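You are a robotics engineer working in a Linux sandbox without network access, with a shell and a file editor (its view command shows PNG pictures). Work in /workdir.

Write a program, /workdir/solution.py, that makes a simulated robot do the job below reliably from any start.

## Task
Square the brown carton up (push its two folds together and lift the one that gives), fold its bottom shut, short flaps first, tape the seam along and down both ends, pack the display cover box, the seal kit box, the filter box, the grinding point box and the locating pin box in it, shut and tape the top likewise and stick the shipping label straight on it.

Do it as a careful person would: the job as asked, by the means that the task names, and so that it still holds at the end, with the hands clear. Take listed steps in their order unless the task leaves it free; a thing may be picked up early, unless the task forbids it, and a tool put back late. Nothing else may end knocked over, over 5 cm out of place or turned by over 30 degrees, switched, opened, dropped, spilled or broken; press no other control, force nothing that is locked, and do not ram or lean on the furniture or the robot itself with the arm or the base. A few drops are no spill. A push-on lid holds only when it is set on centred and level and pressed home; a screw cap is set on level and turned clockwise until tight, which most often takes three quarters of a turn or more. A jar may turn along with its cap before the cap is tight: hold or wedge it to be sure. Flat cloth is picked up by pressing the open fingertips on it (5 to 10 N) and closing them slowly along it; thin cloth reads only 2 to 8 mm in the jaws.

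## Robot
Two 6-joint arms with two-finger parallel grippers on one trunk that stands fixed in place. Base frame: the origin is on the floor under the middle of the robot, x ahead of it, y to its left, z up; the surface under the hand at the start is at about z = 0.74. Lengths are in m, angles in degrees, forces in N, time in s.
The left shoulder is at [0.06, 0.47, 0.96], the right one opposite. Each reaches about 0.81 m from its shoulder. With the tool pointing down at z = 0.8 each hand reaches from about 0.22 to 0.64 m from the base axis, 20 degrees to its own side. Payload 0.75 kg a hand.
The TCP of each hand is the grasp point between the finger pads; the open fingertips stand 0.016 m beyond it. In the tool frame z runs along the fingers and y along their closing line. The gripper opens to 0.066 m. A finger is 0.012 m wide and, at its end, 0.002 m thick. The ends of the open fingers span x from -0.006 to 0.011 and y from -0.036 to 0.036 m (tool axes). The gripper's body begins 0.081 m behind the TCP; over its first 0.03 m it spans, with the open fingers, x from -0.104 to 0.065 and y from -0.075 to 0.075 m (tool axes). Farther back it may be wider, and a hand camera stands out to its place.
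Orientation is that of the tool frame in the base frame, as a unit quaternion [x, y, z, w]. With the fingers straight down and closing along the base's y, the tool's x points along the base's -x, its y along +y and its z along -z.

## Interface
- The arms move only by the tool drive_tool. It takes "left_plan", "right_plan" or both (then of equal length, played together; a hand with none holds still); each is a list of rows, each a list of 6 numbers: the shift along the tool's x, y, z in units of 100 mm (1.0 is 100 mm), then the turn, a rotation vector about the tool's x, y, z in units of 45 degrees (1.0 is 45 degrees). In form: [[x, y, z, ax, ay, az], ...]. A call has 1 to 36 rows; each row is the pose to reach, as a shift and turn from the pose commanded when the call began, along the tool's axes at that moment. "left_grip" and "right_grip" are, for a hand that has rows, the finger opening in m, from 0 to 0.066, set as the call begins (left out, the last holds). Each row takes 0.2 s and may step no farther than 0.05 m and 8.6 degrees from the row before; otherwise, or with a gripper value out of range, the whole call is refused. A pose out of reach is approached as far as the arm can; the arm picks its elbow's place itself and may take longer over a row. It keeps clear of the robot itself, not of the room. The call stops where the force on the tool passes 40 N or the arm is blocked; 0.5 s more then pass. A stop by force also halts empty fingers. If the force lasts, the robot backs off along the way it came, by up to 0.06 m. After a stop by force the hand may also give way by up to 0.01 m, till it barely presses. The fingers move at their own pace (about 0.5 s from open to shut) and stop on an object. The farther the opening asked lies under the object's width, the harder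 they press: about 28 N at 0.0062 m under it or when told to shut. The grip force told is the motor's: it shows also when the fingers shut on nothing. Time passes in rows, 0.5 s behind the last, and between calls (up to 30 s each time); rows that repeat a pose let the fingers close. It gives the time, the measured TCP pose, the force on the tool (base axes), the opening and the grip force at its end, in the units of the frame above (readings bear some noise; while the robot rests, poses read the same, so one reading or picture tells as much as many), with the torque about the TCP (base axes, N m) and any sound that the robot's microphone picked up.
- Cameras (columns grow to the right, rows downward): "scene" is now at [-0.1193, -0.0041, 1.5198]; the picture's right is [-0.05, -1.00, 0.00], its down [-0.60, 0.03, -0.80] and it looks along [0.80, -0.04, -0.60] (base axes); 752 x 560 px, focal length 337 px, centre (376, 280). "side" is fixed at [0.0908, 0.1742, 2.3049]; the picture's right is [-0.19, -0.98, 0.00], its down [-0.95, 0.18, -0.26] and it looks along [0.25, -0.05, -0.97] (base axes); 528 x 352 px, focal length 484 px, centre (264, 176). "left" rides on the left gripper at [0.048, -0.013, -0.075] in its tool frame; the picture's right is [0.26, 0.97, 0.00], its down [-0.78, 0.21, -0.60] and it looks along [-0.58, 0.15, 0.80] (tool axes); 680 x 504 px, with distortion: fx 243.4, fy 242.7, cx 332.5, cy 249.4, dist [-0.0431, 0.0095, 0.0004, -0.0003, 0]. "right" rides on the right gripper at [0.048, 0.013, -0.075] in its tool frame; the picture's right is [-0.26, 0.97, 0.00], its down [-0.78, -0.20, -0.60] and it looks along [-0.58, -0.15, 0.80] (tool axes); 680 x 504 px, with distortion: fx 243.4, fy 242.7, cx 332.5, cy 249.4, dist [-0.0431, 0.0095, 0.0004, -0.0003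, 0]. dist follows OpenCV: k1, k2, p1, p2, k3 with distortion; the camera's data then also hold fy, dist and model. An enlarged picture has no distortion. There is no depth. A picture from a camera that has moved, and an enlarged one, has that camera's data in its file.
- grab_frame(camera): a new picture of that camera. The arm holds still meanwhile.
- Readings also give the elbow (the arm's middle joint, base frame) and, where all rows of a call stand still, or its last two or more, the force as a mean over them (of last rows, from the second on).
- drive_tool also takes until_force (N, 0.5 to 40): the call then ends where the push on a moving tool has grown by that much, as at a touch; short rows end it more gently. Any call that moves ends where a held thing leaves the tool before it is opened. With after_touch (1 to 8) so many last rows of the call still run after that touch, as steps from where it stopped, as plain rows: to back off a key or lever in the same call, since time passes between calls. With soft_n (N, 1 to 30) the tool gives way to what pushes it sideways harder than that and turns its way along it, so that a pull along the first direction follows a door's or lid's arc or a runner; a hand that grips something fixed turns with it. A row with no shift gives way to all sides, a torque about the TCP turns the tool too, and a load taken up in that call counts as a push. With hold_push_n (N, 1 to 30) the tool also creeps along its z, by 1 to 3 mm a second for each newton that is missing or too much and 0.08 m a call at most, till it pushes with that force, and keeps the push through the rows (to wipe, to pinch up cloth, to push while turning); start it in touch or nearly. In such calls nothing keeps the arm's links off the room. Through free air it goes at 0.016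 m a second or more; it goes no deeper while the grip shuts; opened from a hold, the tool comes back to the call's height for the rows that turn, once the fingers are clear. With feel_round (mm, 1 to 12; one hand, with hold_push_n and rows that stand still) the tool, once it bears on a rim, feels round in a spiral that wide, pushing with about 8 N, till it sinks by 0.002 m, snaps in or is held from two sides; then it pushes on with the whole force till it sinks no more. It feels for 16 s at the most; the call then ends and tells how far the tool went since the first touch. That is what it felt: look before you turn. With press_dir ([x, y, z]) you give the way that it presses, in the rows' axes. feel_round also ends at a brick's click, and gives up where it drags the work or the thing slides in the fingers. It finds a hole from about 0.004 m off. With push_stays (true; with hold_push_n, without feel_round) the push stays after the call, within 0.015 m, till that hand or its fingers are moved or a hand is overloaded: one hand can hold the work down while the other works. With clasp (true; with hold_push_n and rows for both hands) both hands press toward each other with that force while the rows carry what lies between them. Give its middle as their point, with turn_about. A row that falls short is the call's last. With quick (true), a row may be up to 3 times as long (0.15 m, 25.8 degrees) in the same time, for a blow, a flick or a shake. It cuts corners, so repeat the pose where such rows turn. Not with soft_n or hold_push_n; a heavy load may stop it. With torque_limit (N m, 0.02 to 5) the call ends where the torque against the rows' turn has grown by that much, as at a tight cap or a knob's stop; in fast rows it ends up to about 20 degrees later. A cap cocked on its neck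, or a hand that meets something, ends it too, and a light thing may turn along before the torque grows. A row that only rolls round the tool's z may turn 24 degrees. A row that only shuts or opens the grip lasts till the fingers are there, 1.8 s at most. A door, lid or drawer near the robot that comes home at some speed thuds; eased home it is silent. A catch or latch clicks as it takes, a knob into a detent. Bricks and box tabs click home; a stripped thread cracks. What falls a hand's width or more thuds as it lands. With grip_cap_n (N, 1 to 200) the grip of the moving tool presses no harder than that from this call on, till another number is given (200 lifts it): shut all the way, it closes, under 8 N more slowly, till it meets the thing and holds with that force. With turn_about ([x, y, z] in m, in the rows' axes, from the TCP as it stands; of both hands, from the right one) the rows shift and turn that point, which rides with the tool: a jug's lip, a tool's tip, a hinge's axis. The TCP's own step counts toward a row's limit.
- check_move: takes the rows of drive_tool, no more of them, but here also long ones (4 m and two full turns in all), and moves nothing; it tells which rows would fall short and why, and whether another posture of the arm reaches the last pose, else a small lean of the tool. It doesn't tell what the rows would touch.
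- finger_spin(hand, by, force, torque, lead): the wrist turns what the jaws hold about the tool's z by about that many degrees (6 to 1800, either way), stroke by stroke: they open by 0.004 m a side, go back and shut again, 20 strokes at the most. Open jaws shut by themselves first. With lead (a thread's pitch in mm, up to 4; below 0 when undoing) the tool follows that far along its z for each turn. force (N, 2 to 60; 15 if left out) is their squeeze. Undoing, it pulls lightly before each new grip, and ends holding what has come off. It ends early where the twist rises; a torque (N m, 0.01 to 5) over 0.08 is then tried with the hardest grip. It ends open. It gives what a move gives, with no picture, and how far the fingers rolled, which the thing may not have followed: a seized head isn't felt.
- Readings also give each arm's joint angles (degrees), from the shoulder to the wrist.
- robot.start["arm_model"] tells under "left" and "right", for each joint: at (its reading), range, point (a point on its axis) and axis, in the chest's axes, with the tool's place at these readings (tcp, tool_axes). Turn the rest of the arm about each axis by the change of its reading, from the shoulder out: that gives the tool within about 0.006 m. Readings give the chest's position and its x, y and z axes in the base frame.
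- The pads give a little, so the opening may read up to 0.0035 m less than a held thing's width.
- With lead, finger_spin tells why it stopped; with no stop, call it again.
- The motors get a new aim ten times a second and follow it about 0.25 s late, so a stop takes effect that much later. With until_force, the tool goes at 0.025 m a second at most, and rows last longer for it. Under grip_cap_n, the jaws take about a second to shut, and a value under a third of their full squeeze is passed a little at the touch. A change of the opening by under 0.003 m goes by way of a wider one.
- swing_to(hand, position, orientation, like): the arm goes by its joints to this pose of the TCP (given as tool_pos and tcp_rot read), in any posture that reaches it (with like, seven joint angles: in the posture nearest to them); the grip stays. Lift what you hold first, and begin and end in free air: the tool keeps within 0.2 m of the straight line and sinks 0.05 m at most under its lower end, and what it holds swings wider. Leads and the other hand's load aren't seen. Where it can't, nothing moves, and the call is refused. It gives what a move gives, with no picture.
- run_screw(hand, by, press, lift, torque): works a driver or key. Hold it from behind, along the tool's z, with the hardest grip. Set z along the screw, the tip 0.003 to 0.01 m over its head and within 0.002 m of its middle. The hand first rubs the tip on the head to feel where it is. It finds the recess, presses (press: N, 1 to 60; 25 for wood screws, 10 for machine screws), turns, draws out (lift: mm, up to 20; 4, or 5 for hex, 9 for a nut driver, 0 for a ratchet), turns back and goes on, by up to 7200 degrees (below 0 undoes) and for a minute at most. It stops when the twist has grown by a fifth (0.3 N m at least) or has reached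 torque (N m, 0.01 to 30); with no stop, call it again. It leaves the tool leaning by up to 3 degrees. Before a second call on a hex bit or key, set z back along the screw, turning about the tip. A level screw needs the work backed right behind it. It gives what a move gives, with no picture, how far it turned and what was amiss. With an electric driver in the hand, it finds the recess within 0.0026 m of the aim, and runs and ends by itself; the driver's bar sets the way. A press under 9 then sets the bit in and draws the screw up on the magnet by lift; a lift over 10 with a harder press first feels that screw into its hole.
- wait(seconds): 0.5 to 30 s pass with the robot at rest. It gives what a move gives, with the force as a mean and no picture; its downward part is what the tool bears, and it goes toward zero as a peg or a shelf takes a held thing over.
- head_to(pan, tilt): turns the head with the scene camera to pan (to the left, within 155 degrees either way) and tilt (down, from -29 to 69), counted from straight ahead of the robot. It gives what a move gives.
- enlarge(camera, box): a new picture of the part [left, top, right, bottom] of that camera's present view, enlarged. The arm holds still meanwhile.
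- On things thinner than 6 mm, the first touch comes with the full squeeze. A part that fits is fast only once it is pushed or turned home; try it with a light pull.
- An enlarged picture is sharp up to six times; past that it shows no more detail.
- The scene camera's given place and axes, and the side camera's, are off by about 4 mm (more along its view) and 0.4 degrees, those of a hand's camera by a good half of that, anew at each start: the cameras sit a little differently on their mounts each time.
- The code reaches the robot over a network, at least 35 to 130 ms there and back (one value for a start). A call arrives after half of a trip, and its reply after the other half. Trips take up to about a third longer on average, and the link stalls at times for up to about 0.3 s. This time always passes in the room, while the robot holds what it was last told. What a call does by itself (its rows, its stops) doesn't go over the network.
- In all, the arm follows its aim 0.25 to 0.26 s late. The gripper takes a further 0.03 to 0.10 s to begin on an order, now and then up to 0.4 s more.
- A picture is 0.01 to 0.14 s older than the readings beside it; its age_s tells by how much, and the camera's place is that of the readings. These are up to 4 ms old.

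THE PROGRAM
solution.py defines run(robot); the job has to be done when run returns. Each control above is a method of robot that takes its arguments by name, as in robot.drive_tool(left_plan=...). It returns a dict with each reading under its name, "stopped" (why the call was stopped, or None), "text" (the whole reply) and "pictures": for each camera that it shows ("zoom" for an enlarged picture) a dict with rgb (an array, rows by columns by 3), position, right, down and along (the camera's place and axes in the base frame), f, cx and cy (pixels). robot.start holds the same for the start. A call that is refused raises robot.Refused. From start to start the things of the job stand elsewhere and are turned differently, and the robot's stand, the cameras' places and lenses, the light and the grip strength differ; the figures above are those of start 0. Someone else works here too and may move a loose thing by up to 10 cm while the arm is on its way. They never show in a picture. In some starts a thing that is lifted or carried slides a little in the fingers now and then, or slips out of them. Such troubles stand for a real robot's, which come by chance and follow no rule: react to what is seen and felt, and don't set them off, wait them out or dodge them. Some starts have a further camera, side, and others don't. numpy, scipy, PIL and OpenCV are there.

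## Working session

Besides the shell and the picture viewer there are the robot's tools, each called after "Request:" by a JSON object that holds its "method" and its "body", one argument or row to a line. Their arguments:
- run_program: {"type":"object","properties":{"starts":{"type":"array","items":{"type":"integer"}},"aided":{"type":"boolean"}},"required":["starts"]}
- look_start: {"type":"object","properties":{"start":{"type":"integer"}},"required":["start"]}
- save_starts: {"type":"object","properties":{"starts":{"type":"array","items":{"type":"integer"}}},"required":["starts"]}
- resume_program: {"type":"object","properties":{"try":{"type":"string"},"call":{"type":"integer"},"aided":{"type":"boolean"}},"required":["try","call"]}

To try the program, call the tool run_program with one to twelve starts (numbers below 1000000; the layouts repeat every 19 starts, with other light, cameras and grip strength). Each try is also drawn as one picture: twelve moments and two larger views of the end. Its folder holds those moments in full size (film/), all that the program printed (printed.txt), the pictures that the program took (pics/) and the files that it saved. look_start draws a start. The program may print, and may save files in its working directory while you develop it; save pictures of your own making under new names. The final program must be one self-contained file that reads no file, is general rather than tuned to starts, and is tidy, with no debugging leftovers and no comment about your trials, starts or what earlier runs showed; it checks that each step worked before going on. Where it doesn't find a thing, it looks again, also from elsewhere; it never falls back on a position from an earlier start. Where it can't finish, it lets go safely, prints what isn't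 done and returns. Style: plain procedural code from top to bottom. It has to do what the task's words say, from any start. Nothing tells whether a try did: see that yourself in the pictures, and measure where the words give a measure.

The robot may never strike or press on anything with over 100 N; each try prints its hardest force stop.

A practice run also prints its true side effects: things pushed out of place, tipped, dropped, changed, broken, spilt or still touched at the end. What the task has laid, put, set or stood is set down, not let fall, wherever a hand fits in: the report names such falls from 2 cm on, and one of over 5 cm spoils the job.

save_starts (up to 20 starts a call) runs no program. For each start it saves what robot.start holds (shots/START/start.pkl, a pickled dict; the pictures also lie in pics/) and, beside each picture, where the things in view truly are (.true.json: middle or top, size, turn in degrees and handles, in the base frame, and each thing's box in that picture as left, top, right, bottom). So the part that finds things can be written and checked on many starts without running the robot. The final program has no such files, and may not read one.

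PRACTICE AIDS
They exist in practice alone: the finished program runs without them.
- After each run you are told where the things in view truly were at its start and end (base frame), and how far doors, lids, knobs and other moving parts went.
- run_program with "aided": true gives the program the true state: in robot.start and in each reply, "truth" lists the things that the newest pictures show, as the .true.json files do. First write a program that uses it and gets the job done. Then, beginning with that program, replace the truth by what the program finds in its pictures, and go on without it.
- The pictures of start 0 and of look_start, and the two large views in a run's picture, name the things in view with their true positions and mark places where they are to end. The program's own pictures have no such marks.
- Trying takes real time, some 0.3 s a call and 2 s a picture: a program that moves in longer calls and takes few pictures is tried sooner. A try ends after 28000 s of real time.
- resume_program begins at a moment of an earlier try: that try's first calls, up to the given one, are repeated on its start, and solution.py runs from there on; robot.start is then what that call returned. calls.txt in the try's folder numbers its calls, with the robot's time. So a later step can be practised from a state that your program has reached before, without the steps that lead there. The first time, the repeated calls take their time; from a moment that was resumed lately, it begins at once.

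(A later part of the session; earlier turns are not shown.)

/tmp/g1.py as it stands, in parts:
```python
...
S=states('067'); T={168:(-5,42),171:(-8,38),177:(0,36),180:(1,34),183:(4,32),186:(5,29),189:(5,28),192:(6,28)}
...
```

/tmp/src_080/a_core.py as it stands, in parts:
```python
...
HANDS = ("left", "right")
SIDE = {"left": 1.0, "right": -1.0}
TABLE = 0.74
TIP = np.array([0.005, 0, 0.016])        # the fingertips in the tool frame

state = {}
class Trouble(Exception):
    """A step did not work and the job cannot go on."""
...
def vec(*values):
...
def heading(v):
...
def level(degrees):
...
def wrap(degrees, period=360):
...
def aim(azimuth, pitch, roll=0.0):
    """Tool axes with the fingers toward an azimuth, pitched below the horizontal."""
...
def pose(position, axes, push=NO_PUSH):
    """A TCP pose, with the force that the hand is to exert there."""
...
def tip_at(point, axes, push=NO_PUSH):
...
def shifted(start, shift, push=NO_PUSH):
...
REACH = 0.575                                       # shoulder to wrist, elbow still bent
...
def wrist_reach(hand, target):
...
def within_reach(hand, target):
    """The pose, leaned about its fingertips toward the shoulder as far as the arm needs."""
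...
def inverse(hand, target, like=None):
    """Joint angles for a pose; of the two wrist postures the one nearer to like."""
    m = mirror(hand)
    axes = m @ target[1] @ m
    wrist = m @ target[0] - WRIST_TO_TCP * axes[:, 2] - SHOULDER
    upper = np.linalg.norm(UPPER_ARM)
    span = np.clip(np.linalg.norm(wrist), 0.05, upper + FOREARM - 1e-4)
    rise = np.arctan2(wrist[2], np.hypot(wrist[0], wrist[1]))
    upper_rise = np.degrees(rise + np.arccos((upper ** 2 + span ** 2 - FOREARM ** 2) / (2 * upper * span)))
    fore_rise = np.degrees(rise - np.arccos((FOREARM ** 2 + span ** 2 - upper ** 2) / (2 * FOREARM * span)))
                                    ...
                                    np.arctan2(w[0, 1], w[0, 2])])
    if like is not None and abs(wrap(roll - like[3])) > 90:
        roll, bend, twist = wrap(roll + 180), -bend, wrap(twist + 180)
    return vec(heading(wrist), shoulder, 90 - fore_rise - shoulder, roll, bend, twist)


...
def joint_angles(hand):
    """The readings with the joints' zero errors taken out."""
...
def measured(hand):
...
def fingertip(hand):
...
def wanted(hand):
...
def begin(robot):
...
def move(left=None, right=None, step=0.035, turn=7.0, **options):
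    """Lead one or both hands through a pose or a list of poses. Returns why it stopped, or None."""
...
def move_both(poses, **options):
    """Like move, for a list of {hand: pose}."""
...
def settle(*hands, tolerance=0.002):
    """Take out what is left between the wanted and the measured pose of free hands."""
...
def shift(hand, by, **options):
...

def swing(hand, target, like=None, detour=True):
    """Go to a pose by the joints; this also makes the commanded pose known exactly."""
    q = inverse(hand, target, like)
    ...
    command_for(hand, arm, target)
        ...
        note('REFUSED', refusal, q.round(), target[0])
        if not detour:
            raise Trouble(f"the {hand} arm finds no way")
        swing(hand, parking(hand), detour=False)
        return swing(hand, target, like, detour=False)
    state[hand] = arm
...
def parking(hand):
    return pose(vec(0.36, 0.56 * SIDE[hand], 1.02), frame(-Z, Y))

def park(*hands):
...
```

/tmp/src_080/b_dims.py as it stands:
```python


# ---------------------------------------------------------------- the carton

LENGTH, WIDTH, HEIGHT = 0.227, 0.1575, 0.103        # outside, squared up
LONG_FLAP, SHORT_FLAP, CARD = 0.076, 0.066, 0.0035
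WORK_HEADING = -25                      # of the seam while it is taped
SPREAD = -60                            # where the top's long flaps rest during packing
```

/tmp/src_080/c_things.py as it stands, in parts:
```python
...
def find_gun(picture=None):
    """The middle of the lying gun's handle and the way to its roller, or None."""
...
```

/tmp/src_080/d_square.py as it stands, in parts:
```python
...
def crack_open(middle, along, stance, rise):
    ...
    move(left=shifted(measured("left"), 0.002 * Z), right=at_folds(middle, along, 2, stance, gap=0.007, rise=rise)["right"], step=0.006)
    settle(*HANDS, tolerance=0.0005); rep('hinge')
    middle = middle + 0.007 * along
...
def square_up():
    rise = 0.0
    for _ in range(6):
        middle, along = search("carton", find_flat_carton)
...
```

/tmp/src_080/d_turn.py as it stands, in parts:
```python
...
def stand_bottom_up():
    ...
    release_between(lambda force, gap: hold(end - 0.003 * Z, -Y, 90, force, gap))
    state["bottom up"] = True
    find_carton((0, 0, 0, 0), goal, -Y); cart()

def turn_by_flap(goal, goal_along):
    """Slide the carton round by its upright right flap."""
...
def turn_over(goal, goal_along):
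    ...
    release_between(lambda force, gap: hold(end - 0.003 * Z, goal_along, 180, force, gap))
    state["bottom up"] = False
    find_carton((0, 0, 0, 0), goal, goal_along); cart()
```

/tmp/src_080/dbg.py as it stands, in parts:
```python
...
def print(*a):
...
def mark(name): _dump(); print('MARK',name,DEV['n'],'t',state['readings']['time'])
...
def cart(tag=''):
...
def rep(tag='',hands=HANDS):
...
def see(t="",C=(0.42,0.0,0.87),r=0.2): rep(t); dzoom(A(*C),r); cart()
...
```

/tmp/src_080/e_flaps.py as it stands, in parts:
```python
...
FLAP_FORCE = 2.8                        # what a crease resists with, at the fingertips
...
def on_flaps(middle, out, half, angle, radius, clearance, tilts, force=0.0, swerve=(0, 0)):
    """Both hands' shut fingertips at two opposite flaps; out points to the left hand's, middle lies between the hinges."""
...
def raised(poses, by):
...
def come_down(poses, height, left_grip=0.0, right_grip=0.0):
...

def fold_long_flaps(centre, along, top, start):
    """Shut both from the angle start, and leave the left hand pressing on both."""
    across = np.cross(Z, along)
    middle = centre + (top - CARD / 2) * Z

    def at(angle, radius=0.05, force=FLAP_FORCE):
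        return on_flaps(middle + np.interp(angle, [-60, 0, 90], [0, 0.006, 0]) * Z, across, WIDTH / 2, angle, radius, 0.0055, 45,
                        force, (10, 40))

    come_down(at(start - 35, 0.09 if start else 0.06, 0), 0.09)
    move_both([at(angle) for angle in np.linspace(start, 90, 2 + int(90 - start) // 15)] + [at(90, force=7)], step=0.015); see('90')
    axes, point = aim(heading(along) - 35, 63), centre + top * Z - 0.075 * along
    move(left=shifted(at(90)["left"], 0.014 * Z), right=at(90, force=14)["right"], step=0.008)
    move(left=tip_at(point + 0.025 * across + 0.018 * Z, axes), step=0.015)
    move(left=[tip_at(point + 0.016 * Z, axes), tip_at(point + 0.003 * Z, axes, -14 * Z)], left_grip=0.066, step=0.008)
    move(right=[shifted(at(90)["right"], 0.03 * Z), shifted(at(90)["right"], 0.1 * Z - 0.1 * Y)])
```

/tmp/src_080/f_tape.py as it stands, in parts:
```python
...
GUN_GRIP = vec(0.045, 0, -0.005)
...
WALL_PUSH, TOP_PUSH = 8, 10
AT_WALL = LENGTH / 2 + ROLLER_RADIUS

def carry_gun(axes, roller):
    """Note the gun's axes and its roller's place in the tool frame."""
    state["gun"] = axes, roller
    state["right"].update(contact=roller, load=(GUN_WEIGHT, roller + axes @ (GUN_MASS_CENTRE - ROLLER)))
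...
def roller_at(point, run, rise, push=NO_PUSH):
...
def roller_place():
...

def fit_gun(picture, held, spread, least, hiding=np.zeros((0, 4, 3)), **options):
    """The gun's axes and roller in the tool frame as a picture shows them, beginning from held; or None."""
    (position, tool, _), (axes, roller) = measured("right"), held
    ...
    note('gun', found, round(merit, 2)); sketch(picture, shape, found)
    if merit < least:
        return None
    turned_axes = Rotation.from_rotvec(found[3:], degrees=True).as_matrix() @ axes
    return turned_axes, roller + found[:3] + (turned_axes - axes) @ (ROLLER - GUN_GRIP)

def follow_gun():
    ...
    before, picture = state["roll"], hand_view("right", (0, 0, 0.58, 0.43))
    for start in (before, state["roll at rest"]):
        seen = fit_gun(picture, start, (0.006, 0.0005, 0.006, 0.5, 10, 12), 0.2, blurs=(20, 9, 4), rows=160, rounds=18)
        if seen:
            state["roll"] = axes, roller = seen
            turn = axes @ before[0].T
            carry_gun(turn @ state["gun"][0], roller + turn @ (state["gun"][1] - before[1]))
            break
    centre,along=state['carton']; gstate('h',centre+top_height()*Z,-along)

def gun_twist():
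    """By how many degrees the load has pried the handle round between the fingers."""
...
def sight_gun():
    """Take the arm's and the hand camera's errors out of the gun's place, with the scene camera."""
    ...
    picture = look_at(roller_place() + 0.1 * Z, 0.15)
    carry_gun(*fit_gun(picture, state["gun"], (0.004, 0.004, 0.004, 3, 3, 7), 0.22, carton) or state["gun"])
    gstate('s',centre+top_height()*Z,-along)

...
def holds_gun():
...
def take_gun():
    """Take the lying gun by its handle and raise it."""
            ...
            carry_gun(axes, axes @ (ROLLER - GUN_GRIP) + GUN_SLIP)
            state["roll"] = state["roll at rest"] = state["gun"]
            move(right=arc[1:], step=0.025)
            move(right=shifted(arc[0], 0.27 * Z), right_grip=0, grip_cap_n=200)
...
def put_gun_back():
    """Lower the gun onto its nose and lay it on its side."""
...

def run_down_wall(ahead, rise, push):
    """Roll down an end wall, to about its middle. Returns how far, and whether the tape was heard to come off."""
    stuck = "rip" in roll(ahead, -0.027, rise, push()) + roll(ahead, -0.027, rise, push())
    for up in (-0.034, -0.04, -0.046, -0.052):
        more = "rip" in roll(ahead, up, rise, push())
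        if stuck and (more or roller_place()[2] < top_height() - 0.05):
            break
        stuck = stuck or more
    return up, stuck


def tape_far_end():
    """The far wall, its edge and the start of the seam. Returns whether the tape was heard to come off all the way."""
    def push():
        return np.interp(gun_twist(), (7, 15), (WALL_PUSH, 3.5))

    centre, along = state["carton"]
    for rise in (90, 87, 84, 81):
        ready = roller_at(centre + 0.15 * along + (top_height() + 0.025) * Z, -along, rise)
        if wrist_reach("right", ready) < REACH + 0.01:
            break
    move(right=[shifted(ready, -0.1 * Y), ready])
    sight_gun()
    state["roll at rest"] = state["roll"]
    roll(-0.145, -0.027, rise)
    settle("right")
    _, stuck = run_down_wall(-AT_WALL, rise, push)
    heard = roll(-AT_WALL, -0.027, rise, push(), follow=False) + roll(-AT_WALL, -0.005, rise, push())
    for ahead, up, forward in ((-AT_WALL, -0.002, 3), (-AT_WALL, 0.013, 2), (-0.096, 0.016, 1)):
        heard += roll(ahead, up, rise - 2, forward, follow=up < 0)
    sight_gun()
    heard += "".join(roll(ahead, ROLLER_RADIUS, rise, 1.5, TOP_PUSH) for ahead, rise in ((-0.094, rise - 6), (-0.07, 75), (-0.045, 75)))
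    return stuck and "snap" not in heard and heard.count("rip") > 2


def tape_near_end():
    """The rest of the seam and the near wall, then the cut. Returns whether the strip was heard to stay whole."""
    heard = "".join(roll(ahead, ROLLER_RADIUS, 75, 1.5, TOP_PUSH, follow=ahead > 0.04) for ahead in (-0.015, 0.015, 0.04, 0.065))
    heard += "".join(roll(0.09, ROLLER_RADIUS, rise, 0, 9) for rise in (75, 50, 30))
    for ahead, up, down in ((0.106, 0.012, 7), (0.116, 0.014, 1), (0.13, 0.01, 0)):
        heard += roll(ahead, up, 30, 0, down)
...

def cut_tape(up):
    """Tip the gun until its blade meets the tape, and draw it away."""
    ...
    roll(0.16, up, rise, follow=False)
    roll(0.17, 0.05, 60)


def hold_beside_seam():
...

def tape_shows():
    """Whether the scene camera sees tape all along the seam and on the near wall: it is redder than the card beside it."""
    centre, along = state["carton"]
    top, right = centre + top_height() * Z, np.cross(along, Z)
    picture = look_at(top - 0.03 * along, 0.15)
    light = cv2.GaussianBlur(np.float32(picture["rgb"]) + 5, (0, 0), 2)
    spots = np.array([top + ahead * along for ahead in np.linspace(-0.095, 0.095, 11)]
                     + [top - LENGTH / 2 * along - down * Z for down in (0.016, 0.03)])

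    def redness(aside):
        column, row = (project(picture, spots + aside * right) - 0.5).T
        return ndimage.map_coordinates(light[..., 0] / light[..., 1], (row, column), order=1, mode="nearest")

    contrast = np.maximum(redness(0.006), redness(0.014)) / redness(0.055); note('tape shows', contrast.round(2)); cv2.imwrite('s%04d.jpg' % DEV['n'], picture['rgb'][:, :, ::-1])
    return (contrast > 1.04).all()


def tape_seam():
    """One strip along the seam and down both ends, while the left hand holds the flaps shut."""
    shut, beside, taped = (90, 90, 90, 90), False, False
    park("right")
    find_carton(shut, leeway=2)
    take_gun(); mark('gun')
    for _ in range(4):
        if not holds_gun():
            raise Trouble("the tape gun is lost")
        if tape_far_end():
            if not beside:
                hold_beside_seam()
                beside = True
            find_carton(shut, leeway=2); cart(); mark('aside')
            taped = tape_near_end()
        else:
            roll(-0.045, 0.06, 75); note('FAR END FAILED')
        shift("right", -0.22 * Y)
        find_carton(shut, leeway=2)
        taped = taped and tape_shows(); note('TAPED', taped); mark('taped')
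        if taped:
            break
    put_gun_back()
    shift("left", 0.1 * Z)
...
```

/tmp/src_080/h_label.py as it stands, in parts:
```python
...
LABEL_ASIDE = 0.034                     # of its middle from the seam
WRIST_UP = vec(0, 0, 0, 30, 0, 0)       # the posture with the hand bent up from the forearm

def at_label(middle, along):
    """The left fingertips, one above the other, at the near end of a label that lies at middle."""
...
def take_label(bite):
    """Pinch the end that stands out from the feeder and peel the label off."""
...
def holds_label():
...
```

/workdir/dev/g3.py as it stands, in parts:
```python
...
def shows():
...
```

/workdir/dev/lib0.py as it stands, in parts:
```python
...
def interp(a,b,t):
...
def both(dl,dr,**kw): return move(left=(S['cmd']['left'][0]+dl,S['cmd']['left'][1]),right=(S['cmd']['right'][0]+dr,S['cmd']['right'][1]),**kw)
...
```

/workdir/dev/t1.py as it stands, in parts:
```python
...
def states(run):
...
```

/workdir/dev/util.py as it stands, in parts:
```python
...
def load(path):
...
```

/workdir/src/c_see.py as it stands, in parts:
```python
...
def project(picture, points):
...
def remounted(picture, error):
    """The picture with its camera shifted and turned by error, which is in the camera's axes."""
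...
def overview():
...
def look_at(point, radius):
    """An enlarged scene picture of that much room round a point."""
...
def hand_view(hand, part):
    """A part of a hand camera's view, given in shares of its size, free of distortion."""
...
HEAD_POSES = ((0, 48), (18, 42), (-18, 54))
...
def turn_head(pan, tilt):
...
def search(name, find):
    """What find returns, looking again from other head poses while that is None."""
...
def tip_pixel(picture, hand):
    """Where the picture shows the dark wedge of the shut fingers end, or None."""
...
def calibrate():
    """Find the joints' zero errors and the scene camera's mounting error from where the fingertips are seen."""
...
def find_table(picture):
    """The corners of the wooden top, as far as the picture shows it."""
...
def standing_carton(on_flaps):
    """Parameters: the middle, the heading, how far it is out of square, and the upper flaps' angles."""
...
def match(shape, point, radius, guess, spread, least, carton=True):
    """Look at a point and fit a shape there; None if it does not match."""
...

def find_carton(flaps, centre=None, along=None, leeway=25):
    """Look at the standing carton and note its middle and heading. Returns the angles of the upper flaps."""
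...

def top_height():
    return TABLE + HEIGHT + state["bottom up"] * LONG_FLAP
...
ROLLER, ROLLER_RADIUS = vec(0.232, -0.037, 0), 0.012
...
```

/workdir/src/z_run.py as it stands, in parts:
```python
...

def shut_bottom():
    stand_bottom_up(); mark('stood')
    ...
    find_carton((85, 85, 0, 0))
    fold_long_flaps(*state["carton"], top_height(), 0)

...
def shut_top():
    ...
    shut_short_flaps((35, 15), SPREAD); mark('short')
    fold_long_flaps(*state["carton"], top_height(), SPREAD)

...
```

```bash
cd /workdir; python3 - <<'EOF'
import re
def sub(f,a,b):
    s=open('src/'+f).read(); assert s.count(a)==1,(f,a,s.count(a)); open('src/'+f,'w').write(s.replace(a,b))
# wrist posture choice
sub('a_core.py','''    if like is not None and abs(wrap(roll - like[3])) > 90:
        roll, bend, twist = wrap(roll + 180), -bend, wrap(twist + 180)
    return vec(heading(wrist), shoulder, 90 - fore_rise - shoulder, roll, bend, twist)''',
'''    postures = vec(roll, bend, twist), wrap(vec(roll + 180, -bend, twist + 180))
    flipped = like is not None and abs(wrap(postures[1] - like[3:])).sum() < abs(wrap(postures[0] - like[3:])).sum()
    return np.r_[heading(wrist), shoulder, 90 - fore_rise - shoulder, postures[int(flipped)]]''')
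sub('a_core.py','def swing(hand, target, like=None, detour=True):','def swing(hand, target, like=None, detours=2):')
sub('a_core.py','''        if not detour:
            raise Trouble(f"the {hand} arm finds no way")
        swing(hand, parking(hand), detour=False)
        return swing(hand, target, like, detour=False)''','''        if not detours:
            raise Trouble(f"the {hand} arm finds no way")
        halfway = (joint_angles(hand) + q) / 2
        position, axes, _ = forward(hand, halfway)
        swing(hand, within_reach(hand, pose(np.maximum(position, (-1, -1, HIGH)), axes)), halfway, detours - 1)
        return swing(hand, target, like, detours - 1)''')
sub('a_core.py','vec(0.36, 0.56 * SIDE[hand], 1.02)','vec(0.36, 0.56 * SIDE[hand], HIGH)')
sub('a_core.py','TABLE = 0.74\n','TABLE, HIGH = 0.74, 1.02                # nothing on the table reaches up to HIGH\n')
sub('h_label.py','WRIST_UP = vec(0, 0, 0, 30, 0, 0)  ','WRIST_UP = vec(0, 0, 0, 0, -40, 90)')
# squaring
sub('d_square.py','for _ in range(6):','for _ in range(8):')
sub('d_square.py','''    settle(*HANDS, tolerance=0.0005); rep('hinge')''','''    for tolerance in (0.0005, 0.0015):
        settle(*HANDS, tolerance=tolerance)
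    rep('hinge')''')
# taping
sub('f_tape.py','''def fit_gun(picture, held, spread, least, hiding=np.zeros((0, 4, 3)), **options):
    """The gun's axes and roller in the tool frame as a picture shows them, beginning from held; or None."""''',
'''def fit_gun(picture, held, spread, hiding=np.zeros((0, 4, 3)), **options):
    """How well a picture shows the gun, and its axes and roller in the tool frame; the search begins from held."""''')
sub('f_tape.py','''    if merit < least:
        return None
    turned_axes = Rotation.from_rotvec(found[3:], degrees=True).as_matrix() @ axes
    return turned_axes, roller + found[:3] + (turned_axes - axes) @ (ROLLER - GUN_GRIP)''',
'''    turned_axes = Rotation.from_rotvec(found[3:], degrees=True).as_matrix() @ axes
    return merit, (turned_axes, roller + found[:3] + (turned_axes - axes) @ (ROLLER - GUN_GRIP))''')
sub('f_tape.py','''    for start in (before, state["roll at rest"]):
        seen = fit_gun(picture, start, (0.006, 0.0005, 0.006, 0.5, 10, 12), 0.2, blurs=(20, 9, 4), rows=160, rounds=18)
        if seen:
            state["roll"] = axes, roller = seen
            turn = axes @ before[0].T
            carry_gun(turn @ state["gun"][0], roller + turn @ (state["gun"][1] - before[1]))
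            break
''','''    fits = [fit_gun(picture, before, (0.007, 0.003, 0.007, 4, 12, 14), blurs=(20, 9, 4), rows=160, rounds=18)]
    if fits[0][0] < 0.27:
        fits.append(fit_gun(picture, before, (0.012, 0.005, 0.012, 12, 18, 32), blurs=(30, 15, 8, 4), rows=300))
    merit, (axes, roller) = max(fits, key=lambda each: each[0])
    state["gun unseen"] = 0 if merit > 0.2 else state["gun unseen"] + 1
    if merit > 0.2:
        turn, state["roll"] = axes @ before[0].T, (axes, roller)
        carry_gun(turn @ state["gun"][0], roller + turn @ (state["gun"][1] - before[1]))
    if state["gun unseen"] > 1 or not holds_gun():
        raise Mishap
''')
sub('f_tape.py','''    carry_gun(*fit_gun(picture, state["gun"], (0.004, 0.004, 0.004, 3, 3, 7), 0.22, carton) or state["gun"])
''','''    merit, seen = fit_gun(picture, state["gun"], (0.004, 0.004, 0.004, 3, 3, 7), carton)
    if merit > 0.22:
        carry_gun(*seen)
''')
sub('f_tape.py','''

def carry_gun(axes, roller):''','''

class Mishap(Exception):
    """This strip of tape has gone wrong; another may be laid."""


def carry_gun(axes, roller):''')
sub('f_tape.py','''            state["roll"] = state["roll at rest"] = state["gun"]
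''','''            state.update({"roll": state["gun"], "gun unseen": 0})
''')
s=open('src/f_tape.py').read()
a=s.index('def run_down_wall'); b=s.index('def cut_tape')
s=s[:a]+'''def run_down_wall(ahead, rise, push):
    """Roll down an end wall, at most to its middle. Returns how far, and whether the tape was heard to come off."""
    rips = 0
    for step, up in enumerate((-0.027, -0.027, -0.034, -0.04, -0.046, -0.052)):
        rips += "rip" in roll(ahead, up, rise, push())
        if rips > 1 or (rips and step > 1 and roller_place()[2] < top_height() - 0.05):
            break
    return up, rips > 0


def tape_far_end():
    """The far wall, its edge and the start of the seam."""
    def push():
        return np.interp(gun_twist(), (7, 15), (WALL_PUSH, 3.5))

    centre, along = state["carton"]
    for rise in (90, 87, 84, 81):
        ready = roller_at(centre + 0.15 * along + (top_height() + 0.025) * Z, -along, rise)
        if wrist_reach("right", ready) < REACH + 0.01:
            break
    move(right=[shifted(ready, -0.1 * Y), ready])
    sight_gun()
    state["roll at rest"] = state["roll"]
    roll(-0.145, -0.027, rise)
    settle("right")
    _, stuck = run_down_wall(-AT_WALL, rise, push)
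    roll(-AT_WALL, -0.027, rise, push(), follow=False)
    heard = roll(-AT_WALL, -0.005, rise, push())
    for ahead, up, forward in ((-AT_WALL, -0.002, 3), (-AT_WALL, 0.013, 2), (-0.104, 0.016, 1)):
        heard += roll(ahead, up, rise - 2, forward, follow=ahead == -AT_WALL)
    sight_gun()
    heard += "".join(roll(ahead, ROLLER_RADIUS, rise, 1.5, TOP_PUSH) for ahead, rise in ((-0.094, rise - 6), (-0.07, 75), (-0.045, 75)))
    if not stuck or "snap" in heard or heard.count("rip") < 2:
        raise Mishap


def tape_near_end():
    """The rest of the seam and the near wall, then the cut."""
    heard = "".join(roll(ahead, ROLLER_RADIUS, 75, 1.5, TOP_PUSH, follow=ahead > 0.04) for ahead in (-0.015, 0.015, 0.04, 0.065))
    heard += "".join(roll(0.09, ROLLER_RADIUS, rise, 0, 9) for rise in (75, 50, 30))
    for ahead, up, down in ((0.106, 0.012, 7), (0.116, 0.014, 1), (0.13, 0.01, 0)):
        heard += roll(ahead, up, 30, 0, down)
    heard += "".join(roll(AT_WALL, -0.006, 30, -push) for push in (0, 3.5, 5.5, 7))
    if "snap" in heard:
        raise Mishap
    up, stuck = run_down_wall(AT_WALL, 30, lambda: -7); note('near wall', up, stuck)
    cut_tape(up)


'''+s[b:]
s=s.replace('''    roll(0.17, 0.05, 60)
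''','''    roll(0.17, 0.05, 60, follow=False)


def lift_gun_off():
    """Raise the gun from wherever it is, until any tape on it has torn off."""
    centre, along = state["carton"]
    ahead = (centre - roller_place()) @ along
    clear = ahead + 0.025 * np.sign(ahead) * (roller_place()[2] < top_height())
    rise = np.degrees(np.arcsin(np.clip(-(measured("right")[1] @ state["gun"][0])[2, 0], -1, 1)))
    roll(clear, roller_place()[2] - top_height(), rise, follow=False)
    roll(clear, 0.1, 60, follow=False)
''')
a=s.index('def tape_shows')
s=s[:a]+'''def tape_shows():
    """Whether the scene camera sees tape all along the seam and on the near wall: it is redder than the card beside it."""
    centre, along = state["carton"]
    top, right = centre + top_height() * Z, np.cross(along, Z)
    picture = look_at(top - 0.03 * along, 0.15)
    redness = np.log(cv2.GaussianBlur(np.float32(picture["rgb"]) + 5, (0, 0), 2)) @ vec(2, -1.5, 0)
    spots = np.array([top + ahead * along for ahead in np.linspace(-0.095, 0.095, 11)]
                     + [top - LENGTH / 2 * along - down * Z for down in (0.016, 0.03)])

    def seen(aside):
        return ndimage.map_coordinates(redness, (project(picture, spots + aside * right) - 0.5).T[::-1], order=1, mode="nearest")

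    contrast = np.maximum(seen(0.006), seen(0.014)) - seen(0.038); note('tape shows', contrast.round(2)); cv2.imwrite('s%04d.jpg' % DEV['n'], picture['rgb'][:, :, ::-1])
    return (contrast > 0.05).all()


def tape_seam():
    """One strip along the seam and down both ends, while the left hand holds the flaps shut."""
    shut, beside = (90, 90, 90, 90), False
    for _ in range(4):
        park("right")
        find_carton(shut, leeway=2)
        take_gun(); mark('gun')
        try:
            tape_far_end()
            if not beside:
                hold_beside_seam()
                beside = True
            find_carton(shut, leeway=2); cart(); mark('aside')
            tape_near_end()
            laid = True
        except Mishap:
            lift_gun_off(); note('STRIP FAILED')
            laid = False
        if not holds_gun():
            raise Trouble("the tape gun is lost")
        shift("right", -0.22 * Y)
        find_carton(shut, leeway=2)
        taped = laid and tape_shows(); note('TAPED', taped); mark('taped')
        put_gun_back()
        if taped:
            break
    shift("left", 0.1 * Z)
    park(); note(state["gun's place"], find_gun())
    if not taped or min(find_carton(shut)[2:]) < 78:
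        raise Trouble("the tape does not hold")
'''
open('src/f_tape.py','w').write(s)
EOF
cat > dev/g5.py <<'EOF'
exec(open('/workdir/dev/g3.py').read())
DEV={'n':0}
def note(*a): print(*a)
import os; os.chdir('/tmp')
np.set_printoptions(precision=2)
for run,n,st,pic in shows():
    state.update(st); look_at=lambda *a: pic
    print(run,n,end=' '); tape_shows()
EOF
python3 dev/g5.py
```

```text
080_start22 318 tape shows [0.13 0.12 0.13 0.15 0.16 0.18 0.18 0.2  0.22 0.24 0.25 0.34 0.34]
080_start31 216 tape shows [0.14 0.15 0.16 0.18 0.19 0.21 0.22 0.22 0.25 0.26 0.29 0.33 0.33]
080_start27 220 tape shows [0.19 0.2  0.22 0.24 0.25 0.26 0.27 0.26 0.27 0.28 0.29 0.37 0.36]
080_start19 215 tape shows [0.17 0.17 0.16 0.18 0.19 0.2  0.22 0.21 0.23 0.25 0.27 0.34 0.34]
080_start19 452 tape shows [0.18 0.17 0.18 0.18 0.2  0.19 0.21 0.22 0.25 0.27 0.29 0.3  0.32]
080_start20 235 tape shows [0.19 0.19 0.19 0.2  0.21 0.23 0.24 0.25 0.26 0.28 0.3  0.02 0.02]
080_start20 349 tape shows [0.18 0.18 0.18 0.19 0.21 0.23 0.24 0.25 0.27 0.27 0.29 0.03 0.01]
080_start20 427 tape shows [0.19 0.18 0.18 0.2  0.21 0.23 0.24 0.25 0.27 0.27 0.29 0.36 0.34]
080_start20 686 tape shows [0.17 0.17 0.19 0.2  0.19 0.22 0.24 0.25 0.26 0.28 0.3  0.01 0.02]
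080_start23 214 tape shows [0.13 0.12 0.13 0.16 0.17 0.19 0.2  0.2  0.23 0.24 0.27 0.33 0.33]
080_start23 292 tape shows [0.13 0.12 0.13 0.16 0.17 0.19 0.2  0.21 0.23 0.25 0.26 0.35 0.31]
080_start24 217 tape shows [0.2  0.18 0.19 0.2  0.22 0.23 0.25 0.25 0.27 0.27 0.29 0.35 0.33]
080_start24 481 tape shows [0.19 0.19 0.19 0.21 0.21 0.23 0.24 0.24 0.26 0.26 0.3  0.32 0.32]
079_start21 220 tape shows [0.2  0.18 0.19 0.2  0.23 0.23 0.25 0.26 0.27 0.29 0.3  0.37 0.36]
079_start21 446 tape shows [0.19 0.19 0.21 0.21 0.22 0.24 0.25 0.27 0.28 0.29 0.32 0.31 0.31]
```

```bash
cd /workdir; sed -i 's/return (contrast > 0.05).all()/return (contrast > 0.07).all()/' src/f_tape.py; cat dev/g4.py; cat > dev/g6.py <<'EOF'
exec(open('/workdir/dev/g4.py').read())
import multiprocessing as mp; cv2.setNumThreads(1)
def note(*a): OUT.append(str(np.round(a[1],2)[2:])+' %.3f'%a[2])
OUT=[]
def job(a):
    run,n=a; d='/workdir/runs/'+run; S={}
    for l in open(d+'/states.txt'):
        k,b=eval(l[7:]); S[k]=b
    en=[int(l.split()[0]) for l in open(d+'/calls.txt') if l.split()[-1]=='enlarge']
    Zs=dict(zip(en,sorted(glob.glob(d+'/pics/*_zoom.png'),key=lambda f:int(f.split('/')[-1].split('_')[0]))))
    n=min(k for k in en if k>n); st=pickle.loads(base64.b64decode(S[n-1])); state.update(st); pic=remounted(load(Zs[n]),st['camera error'])
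    global look_at; look_at=lambda *a: pic
    c,al=st['carton']; OUT.clear()
    for g,lw in (((90,90,90,90),(2,2,2,2)),((88,88,55,55),(4,4,45,45))):
        match(standing_carton(st['bottom up']),0,0,(*c[:2],heading(al),0,*g),(0.025,0.025,12,10,*lw),0.1)
    return run+' %d '%n+' | '.join(OUT)
J=[]
for run in ['080_start%d'%s for s in (22,31,27,19,20,23,24,25)]+['079_start21']:
    for l in open('/workdir/runs/'+run+'/log.txt'):
        if l.startswith('MARK shutting the'): J.append((run,int(l.split()[4])))
with mp.Pool(2) as P:
    for l in P.imap(job,J): print(l,flush=True)
EOF
time python3 dev/g6.py
```

```text
exec(open('/workdir/dev/g1.py').read())
def zooms(run):
    d='/workdir/runs/'+run; S={}
    for l in open(d+'/states.txt'):
        n,b=eval(l[7:]); S[n]=b
    en=[int(l.split()[0]) for l in open(d+'/calls.txt') if l.split()[-1]=='enlarge']
    Zs=sorted(glob.glob(d+'/pics/*_zoom.png'),key=lambda f:int(f.split('/')[-1].split('_')[0]))
    return [(n,pickle.loads(base64.b64decode(S[n-1])),z) for n,z in zip(en,Zs)]
def near(st,z,hand):
    return np.linalg.norm(np.subtract(json.load(open(z[:-4]+'.json'))['position'],st['readings'][hand+'_tool_pos']))<0.12
080_start22 192 [-18.37  -1.71  89.99  90.02  90.36  90.13] 0.238 | [-18.34  -1.85  87.67  87.93  96.03  91.9 ] 0.223
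080_start31 134 [-29.14  -1.11  90.    90.05  89.8   89.52] 0.266 | [-29.2   -1.48  87.9   88.    87.92  87.43] 0.269
080_start27 136 [-24.38   1.07  90.02  90.02  90.03  89.85] 0.230 | [-24.32   0.44  88.08  87.89  87.57  58.36] 0.224
080_start19 136 [-22.51  -1.34  90.03  89.99  89.95  89.69] 0.268 | [-22.55  -1.45  88.1   87.9   87.22  87.66] 0.267
080_start19 373 [-23.04   1.43  89.94  90.02  89.89  89.25] 0.308 | [-22.99   1.45  87.94  87.91  87.98  87.12] 0.310
080_start20 148 [-26.81   0.88  90.    90.04  90.36  89.79] 0.264 | [-26.8    0.81  87.99  88.16  91.41  88.86] 0.261
080_start20 593 [-23.44   0.94  89.99  90.    90.45  89.78] 0.308 | [-23.45   0.86  87.95  87.93  91.25  89.01] 0.305
080_start23 134 [-23.68  -0.01  89.94  90.01  90.01  89.42] 0.267 | [-23.73  -0.2   88.02  88.01  89.03  86.48] 0.266
080_start24 135 [-28.16   1.66  90.    89.92  90.24  89.61] 0.238 | [-28.14   1.69  88.1   88.14  90.2   88.27] 0.235
080_start24 366 [-23.75   0.19  89.98  90.03  90.05  89.46] 0.278 | [-23.76   0.24  87.98  88.05  89.44  87.27] 0.279
080_start25 132 [-38.79  10.    89.99  90.01  89.91  90.29] 0.060 | [-39.15  10.    86.26  88.09  50.95  43.94] 0.063
079_start21 139 [-21.63   2.69  90.    90.03  90.4   89.77] 0.242 | [-21.62   2.59  87.68  87.99  92.02  88.48] 0.235
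079_start21 366 [-22.27  -1.28  90.    90.03  89.96  89.71] 0.293 | [-22.3   -1.35  87.98  88.02  87.15  89.1 ] 0.284
real	0m5.329s
user	0m9.987s
sys	0m0.190s
```

```bash
cd /workdir; cat > /tmp/sub.py <<'EOF'
def sub(f,a,b):
    s=open('/workdir/src/'+f).read(); assert s.count(a)==1,(f,a,s.count(a)); open('/workdir/src/'+f,'w').write(s.replace(a,b))
def between(f,a,b,new):
    s=open('/workdir/src/'+f).read(); i=s.index(a); j=s.index(b,i+1) if b else len(s); open('/workdir/src/'+f,'w').write(s[:i]+new+s[j:])
EOF
python3 - <<'EOF'
exec(open('/tmp/sub.py').read())
between('c_see.py','def find_carton(','def top_height','''def match_carton(flaps, leeway, wide=False):
    """Look at the standing carton and note its middle and heading. Returns the angles of the upper flaps, or None."""
    (centre, along), (radius, place, turn, least) = state["carton"], (0.28, 0.12, 35, 0.18) if wide else (0.19, 0.025, 12, 0.165)
    found = match(standing_carton(state["bottom up"]), centre + (top_height() - 0.03) * Z, radius,
                  (*centre[:2], heading(along), 0, *flaps), (place, place, turn, 10, *[leeway] * 4), least)
    if found is None:
        return None
    state["carton"] = vec(*found[:2], 0), level(found[2] + found[3] / 3)
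    return list(found[4:])


def find_carton(flaps, leeway=25):
    return search("carton", lambda: match_carton(flaps, leeway) or match_carton(flaps, leeway, wide=True))


''')
sub('d_turn.py','''    state["bottom up"] = True
    find_carton((0, 0, 0, 0), goal, -Y); cart()''','''    state.update({"bottom up": True, "carton": (goal, -Y)})
    find_carton((0, 0, 0, 0)); cart()''')
sub('d_turn.py','''    state["bottom up"] = False
    find_carton((0, 0, 0, 0), goal, goal_along); cart()''','''    state.update({"bottom up": False, "carton": (goal, goal_along)})
    find_carton((0, 0, 0, 0)); cart()''')
between('e_flaps.py','def fold_long_flaps',None,'''def fold_long_flaps(centre, along, top, start):
    """Shut both from the angle start, and leave the left hand pressing on both. Returns whether both gave way."""
    across = np.cross(Z, along)
    middle = centre + (top - CARD / 2) * Z

    def at(angle, radius=None, force=FLAP_FORCE):
        radius = radius or np.interp(angle, (-60, 0, 30, 90), (0.05, 0.066, 0.049, 0.05))
        return on_flaps(middle, across, WIDTH / 2, angle, radius, 0.0055, 45, force, (10, 40))

    come_down(at(start - 35, 0.09 if start else 0.075, 0), 0.09)
    move_both([at(angle) for angle in range(start, 91, 15)] + [at(90, force=7)], step=0.015); see('90')
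    if max(fingertip(hand)[2] for hand in HANDS) > top + 0.022:
        return False
    axes, point = aim(heading(along) - 35, 63), centre + top * Z - 0.075 * along
    move(left=shifted(at(90)["left"], 0.014 * Z), right=at(90, force=14)["right"], step=0.008)
    move(left=tip_at(point + 0.025 * across + 0.018 * Z, axes), step=0.015)
    move(left=[tip_at(point + 0.016 * Z, axes), tip_at(point + 0.003 * Z, axes, -14 * Z)], left_grip=0.066, step=0.008)
    move(right=[shifted(at(90)["right"], 0.03 * Z), shifted(at(90)["right"], 0.1 * Z - 0.1 * Y)])
    park("right")
    return True
''')
sub('z_run.py','''def shut_bottom():''','''def shut_long_flaps(start):
    place = state["carton"]
    for _ in range(3):
        if fold_long_flaps(*state["carton"], top_height(), start) and match_carton(SHUT, 2):
            return
        move_both([raised({hand: measured(hand) for hand in HANDS}, 0.09)])
        park()
        if abs(find_carton((85, 85, 20, 10), leeway=45)[3]) < 12:
            turn_by_flap(*place)
    raise Trouble("the long flaps do not go down")


def shut_bottom():''')
sub('z_run.py','fold_long_flaps(*state["carton"], top_height(), 0)','shut_long_flaps(0)')
sub('z_run.py','fold_long_flaps(*state["carton"], top_height(), SPREAD)','shut_long_flaps(SPREAD)')
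sub('b_dims.py','SPREAD = -60 ','SHUT = (90, 90, 90, 90)\nSPREAD = -60 ')
sub('f_tape.py','''    shut, beside = (90, 90, 90, 90), False
    for _ in range(4):
        park("right")
        find_carton(shut, leeway=2)
''','''    beside = False
    for _ in range(4):
''')
s=open('src/f_tape.py').read().replace('find_carton(shut','find_carton(SHUT'); open('src/f_tape.py','w').write(s)
EOF
grep -h -A1 "^90 l" runs/080_start*/log.txt | cut -c1-80
cat > dev/e.py <<'EOF'
def run(robot):
    begin(robot); park(); turn_head(*HEAD_POSES[0])
    move(left=wanted("left"), right=wanted("right"), left_grip=0, right_grip=0)
    for h in HANDS:
        p=hand_view(h,(0.3,0.2,0.7,0.6)); pickle.dump((p,measured(h),tip_pixel(p,h)),open('tip_%s.pkl'%h,'wb'))
    calibrate(); park(); find_table(overview()); state['bottom up']=False
    along=level(-23); middle=vec(0.39,0.014,0)+LABEL_ASIDE*np.cross(Z,along)+0.844*Z
    take_label(0)
    swing("left", at_label(middle + 0.1 * Z + 0.015 * along, along), joint_angles("left")); settle('left'); rep('lay','left'); holds_label()
    park('left'); rep('parked','left')
EOF
./mk.sh
```

```text
90 l tip [0.399 0.    0.921] err [ 5.  3. -2.] rot [ 0.1 -0.1  0.6] F [ 4. -4. 1
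90 r tip [ 0.374 -0.053  0.922] err [ 2. -2. -1.] rot [ 0.   0.2 -0.7] F [3. 1. 
--
90 l tip [0.408 0.04  0.847] err [6. 6. 0.] rot [0.2 0.  0.6] F [ 0.  4. 12.] w 
90 r tip [ 0.377 -0.015  0.847] err [-2. -1.  0.] rot [0.  0.4 0.2] F [-3. -5. 1
--
90 l tip [ 0.435 -0.006  0.917] err [ 1.  2. -6.] rot [0.4 0.  0.3] F [-4.  2.  
90 r tip [ 0.412 -0.058  0.92 ] err [ 3. -2. -2.] rot [ 0.2  0.1 -0.7] F [4. 2. 
--
90 l tip [0.437 0.036 0.844] err [ 3.  2. -3.] rot [0.1 0.2 0.5] F [ 3. -2.  6.]
90 r tip [ 0.41  -0.014  0.844] err [-1.  1. -3.] rot [-0.1  0.  -0.1] F [3. 2. 
--
90 l tip [0.39  0.001 0.92 ] err [ 2.  1. -3.] rot [0.  0.  0.6] F [ 3. -2.  8.]
90 r tip [ 0.37  -0.051  0.921] err [ 4. -1. -2.] rot [-0.  -0.  -0.5] F [3. 3. 
--
90 l tip [0.408 0.003 0.922] err [ 6.  3. -1.] rot [-0.3 -0.2  0.8] F [ 5. -3. 1
90 r tip [ 0.383 -0.051  0.921] err [ 3. -2. -2.] rot [-0.1 -0.1 -0.5] F [3. 1. 
--
90 l tip [ 0.399 -0.007  0.919] err [ 1.  1. -3.] rot [ 0.1 -0.   0.4] F [ 2. -3
90 r tip [ 0.374 -0.056  0.922] err [ 2. -0. -0.] rot [ 0.  -0.2 -0.3] F [3. 3. 
--
90 l tip [0.399 0.042 0.846] err [ 4.  5. -1.] rot [ 0.2 -0.3  0.8] F [ 3.  2. 1
90 r tip [ 0.37  -0.011  0.845] err [-0.  1. -2.] rot [-0.  -0.1 -0.2] F [2. 2. 
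--
90 l tip [ 0.406 -0.002  0.917] err [ 7.  7. -6.] rot [ 0.4 -0.2  0.6] F [3. 0. 
90 r tip [ 0.373 -0.062  0.919] err [-1. -5. -3.] rot [-0.3  0.3  0.1] F [-2. -5
--
90 l tip [ 0.392 -0.005  0.919] err [-2.  1. -3.] rot [0.2 0.2 0.4] F [ 1. -3.  
90 r tip [ 0.373 -0.056  0.921] err [ 2. -1. -2.] rot [ 0.3 -0.2 -0.5] F [3. 4. 
--
90 l tip [ 0.403 -0.012  0.921] err [ 5.  3. -2.] rot [-0.2  0.2  1.1] F [ 3. -1
90 r tip [ 0.374 -0.063  0.921] err [ 2. -1. -1.] rot [-0.   0.1 -0.5] F [ 2.  1
0
```

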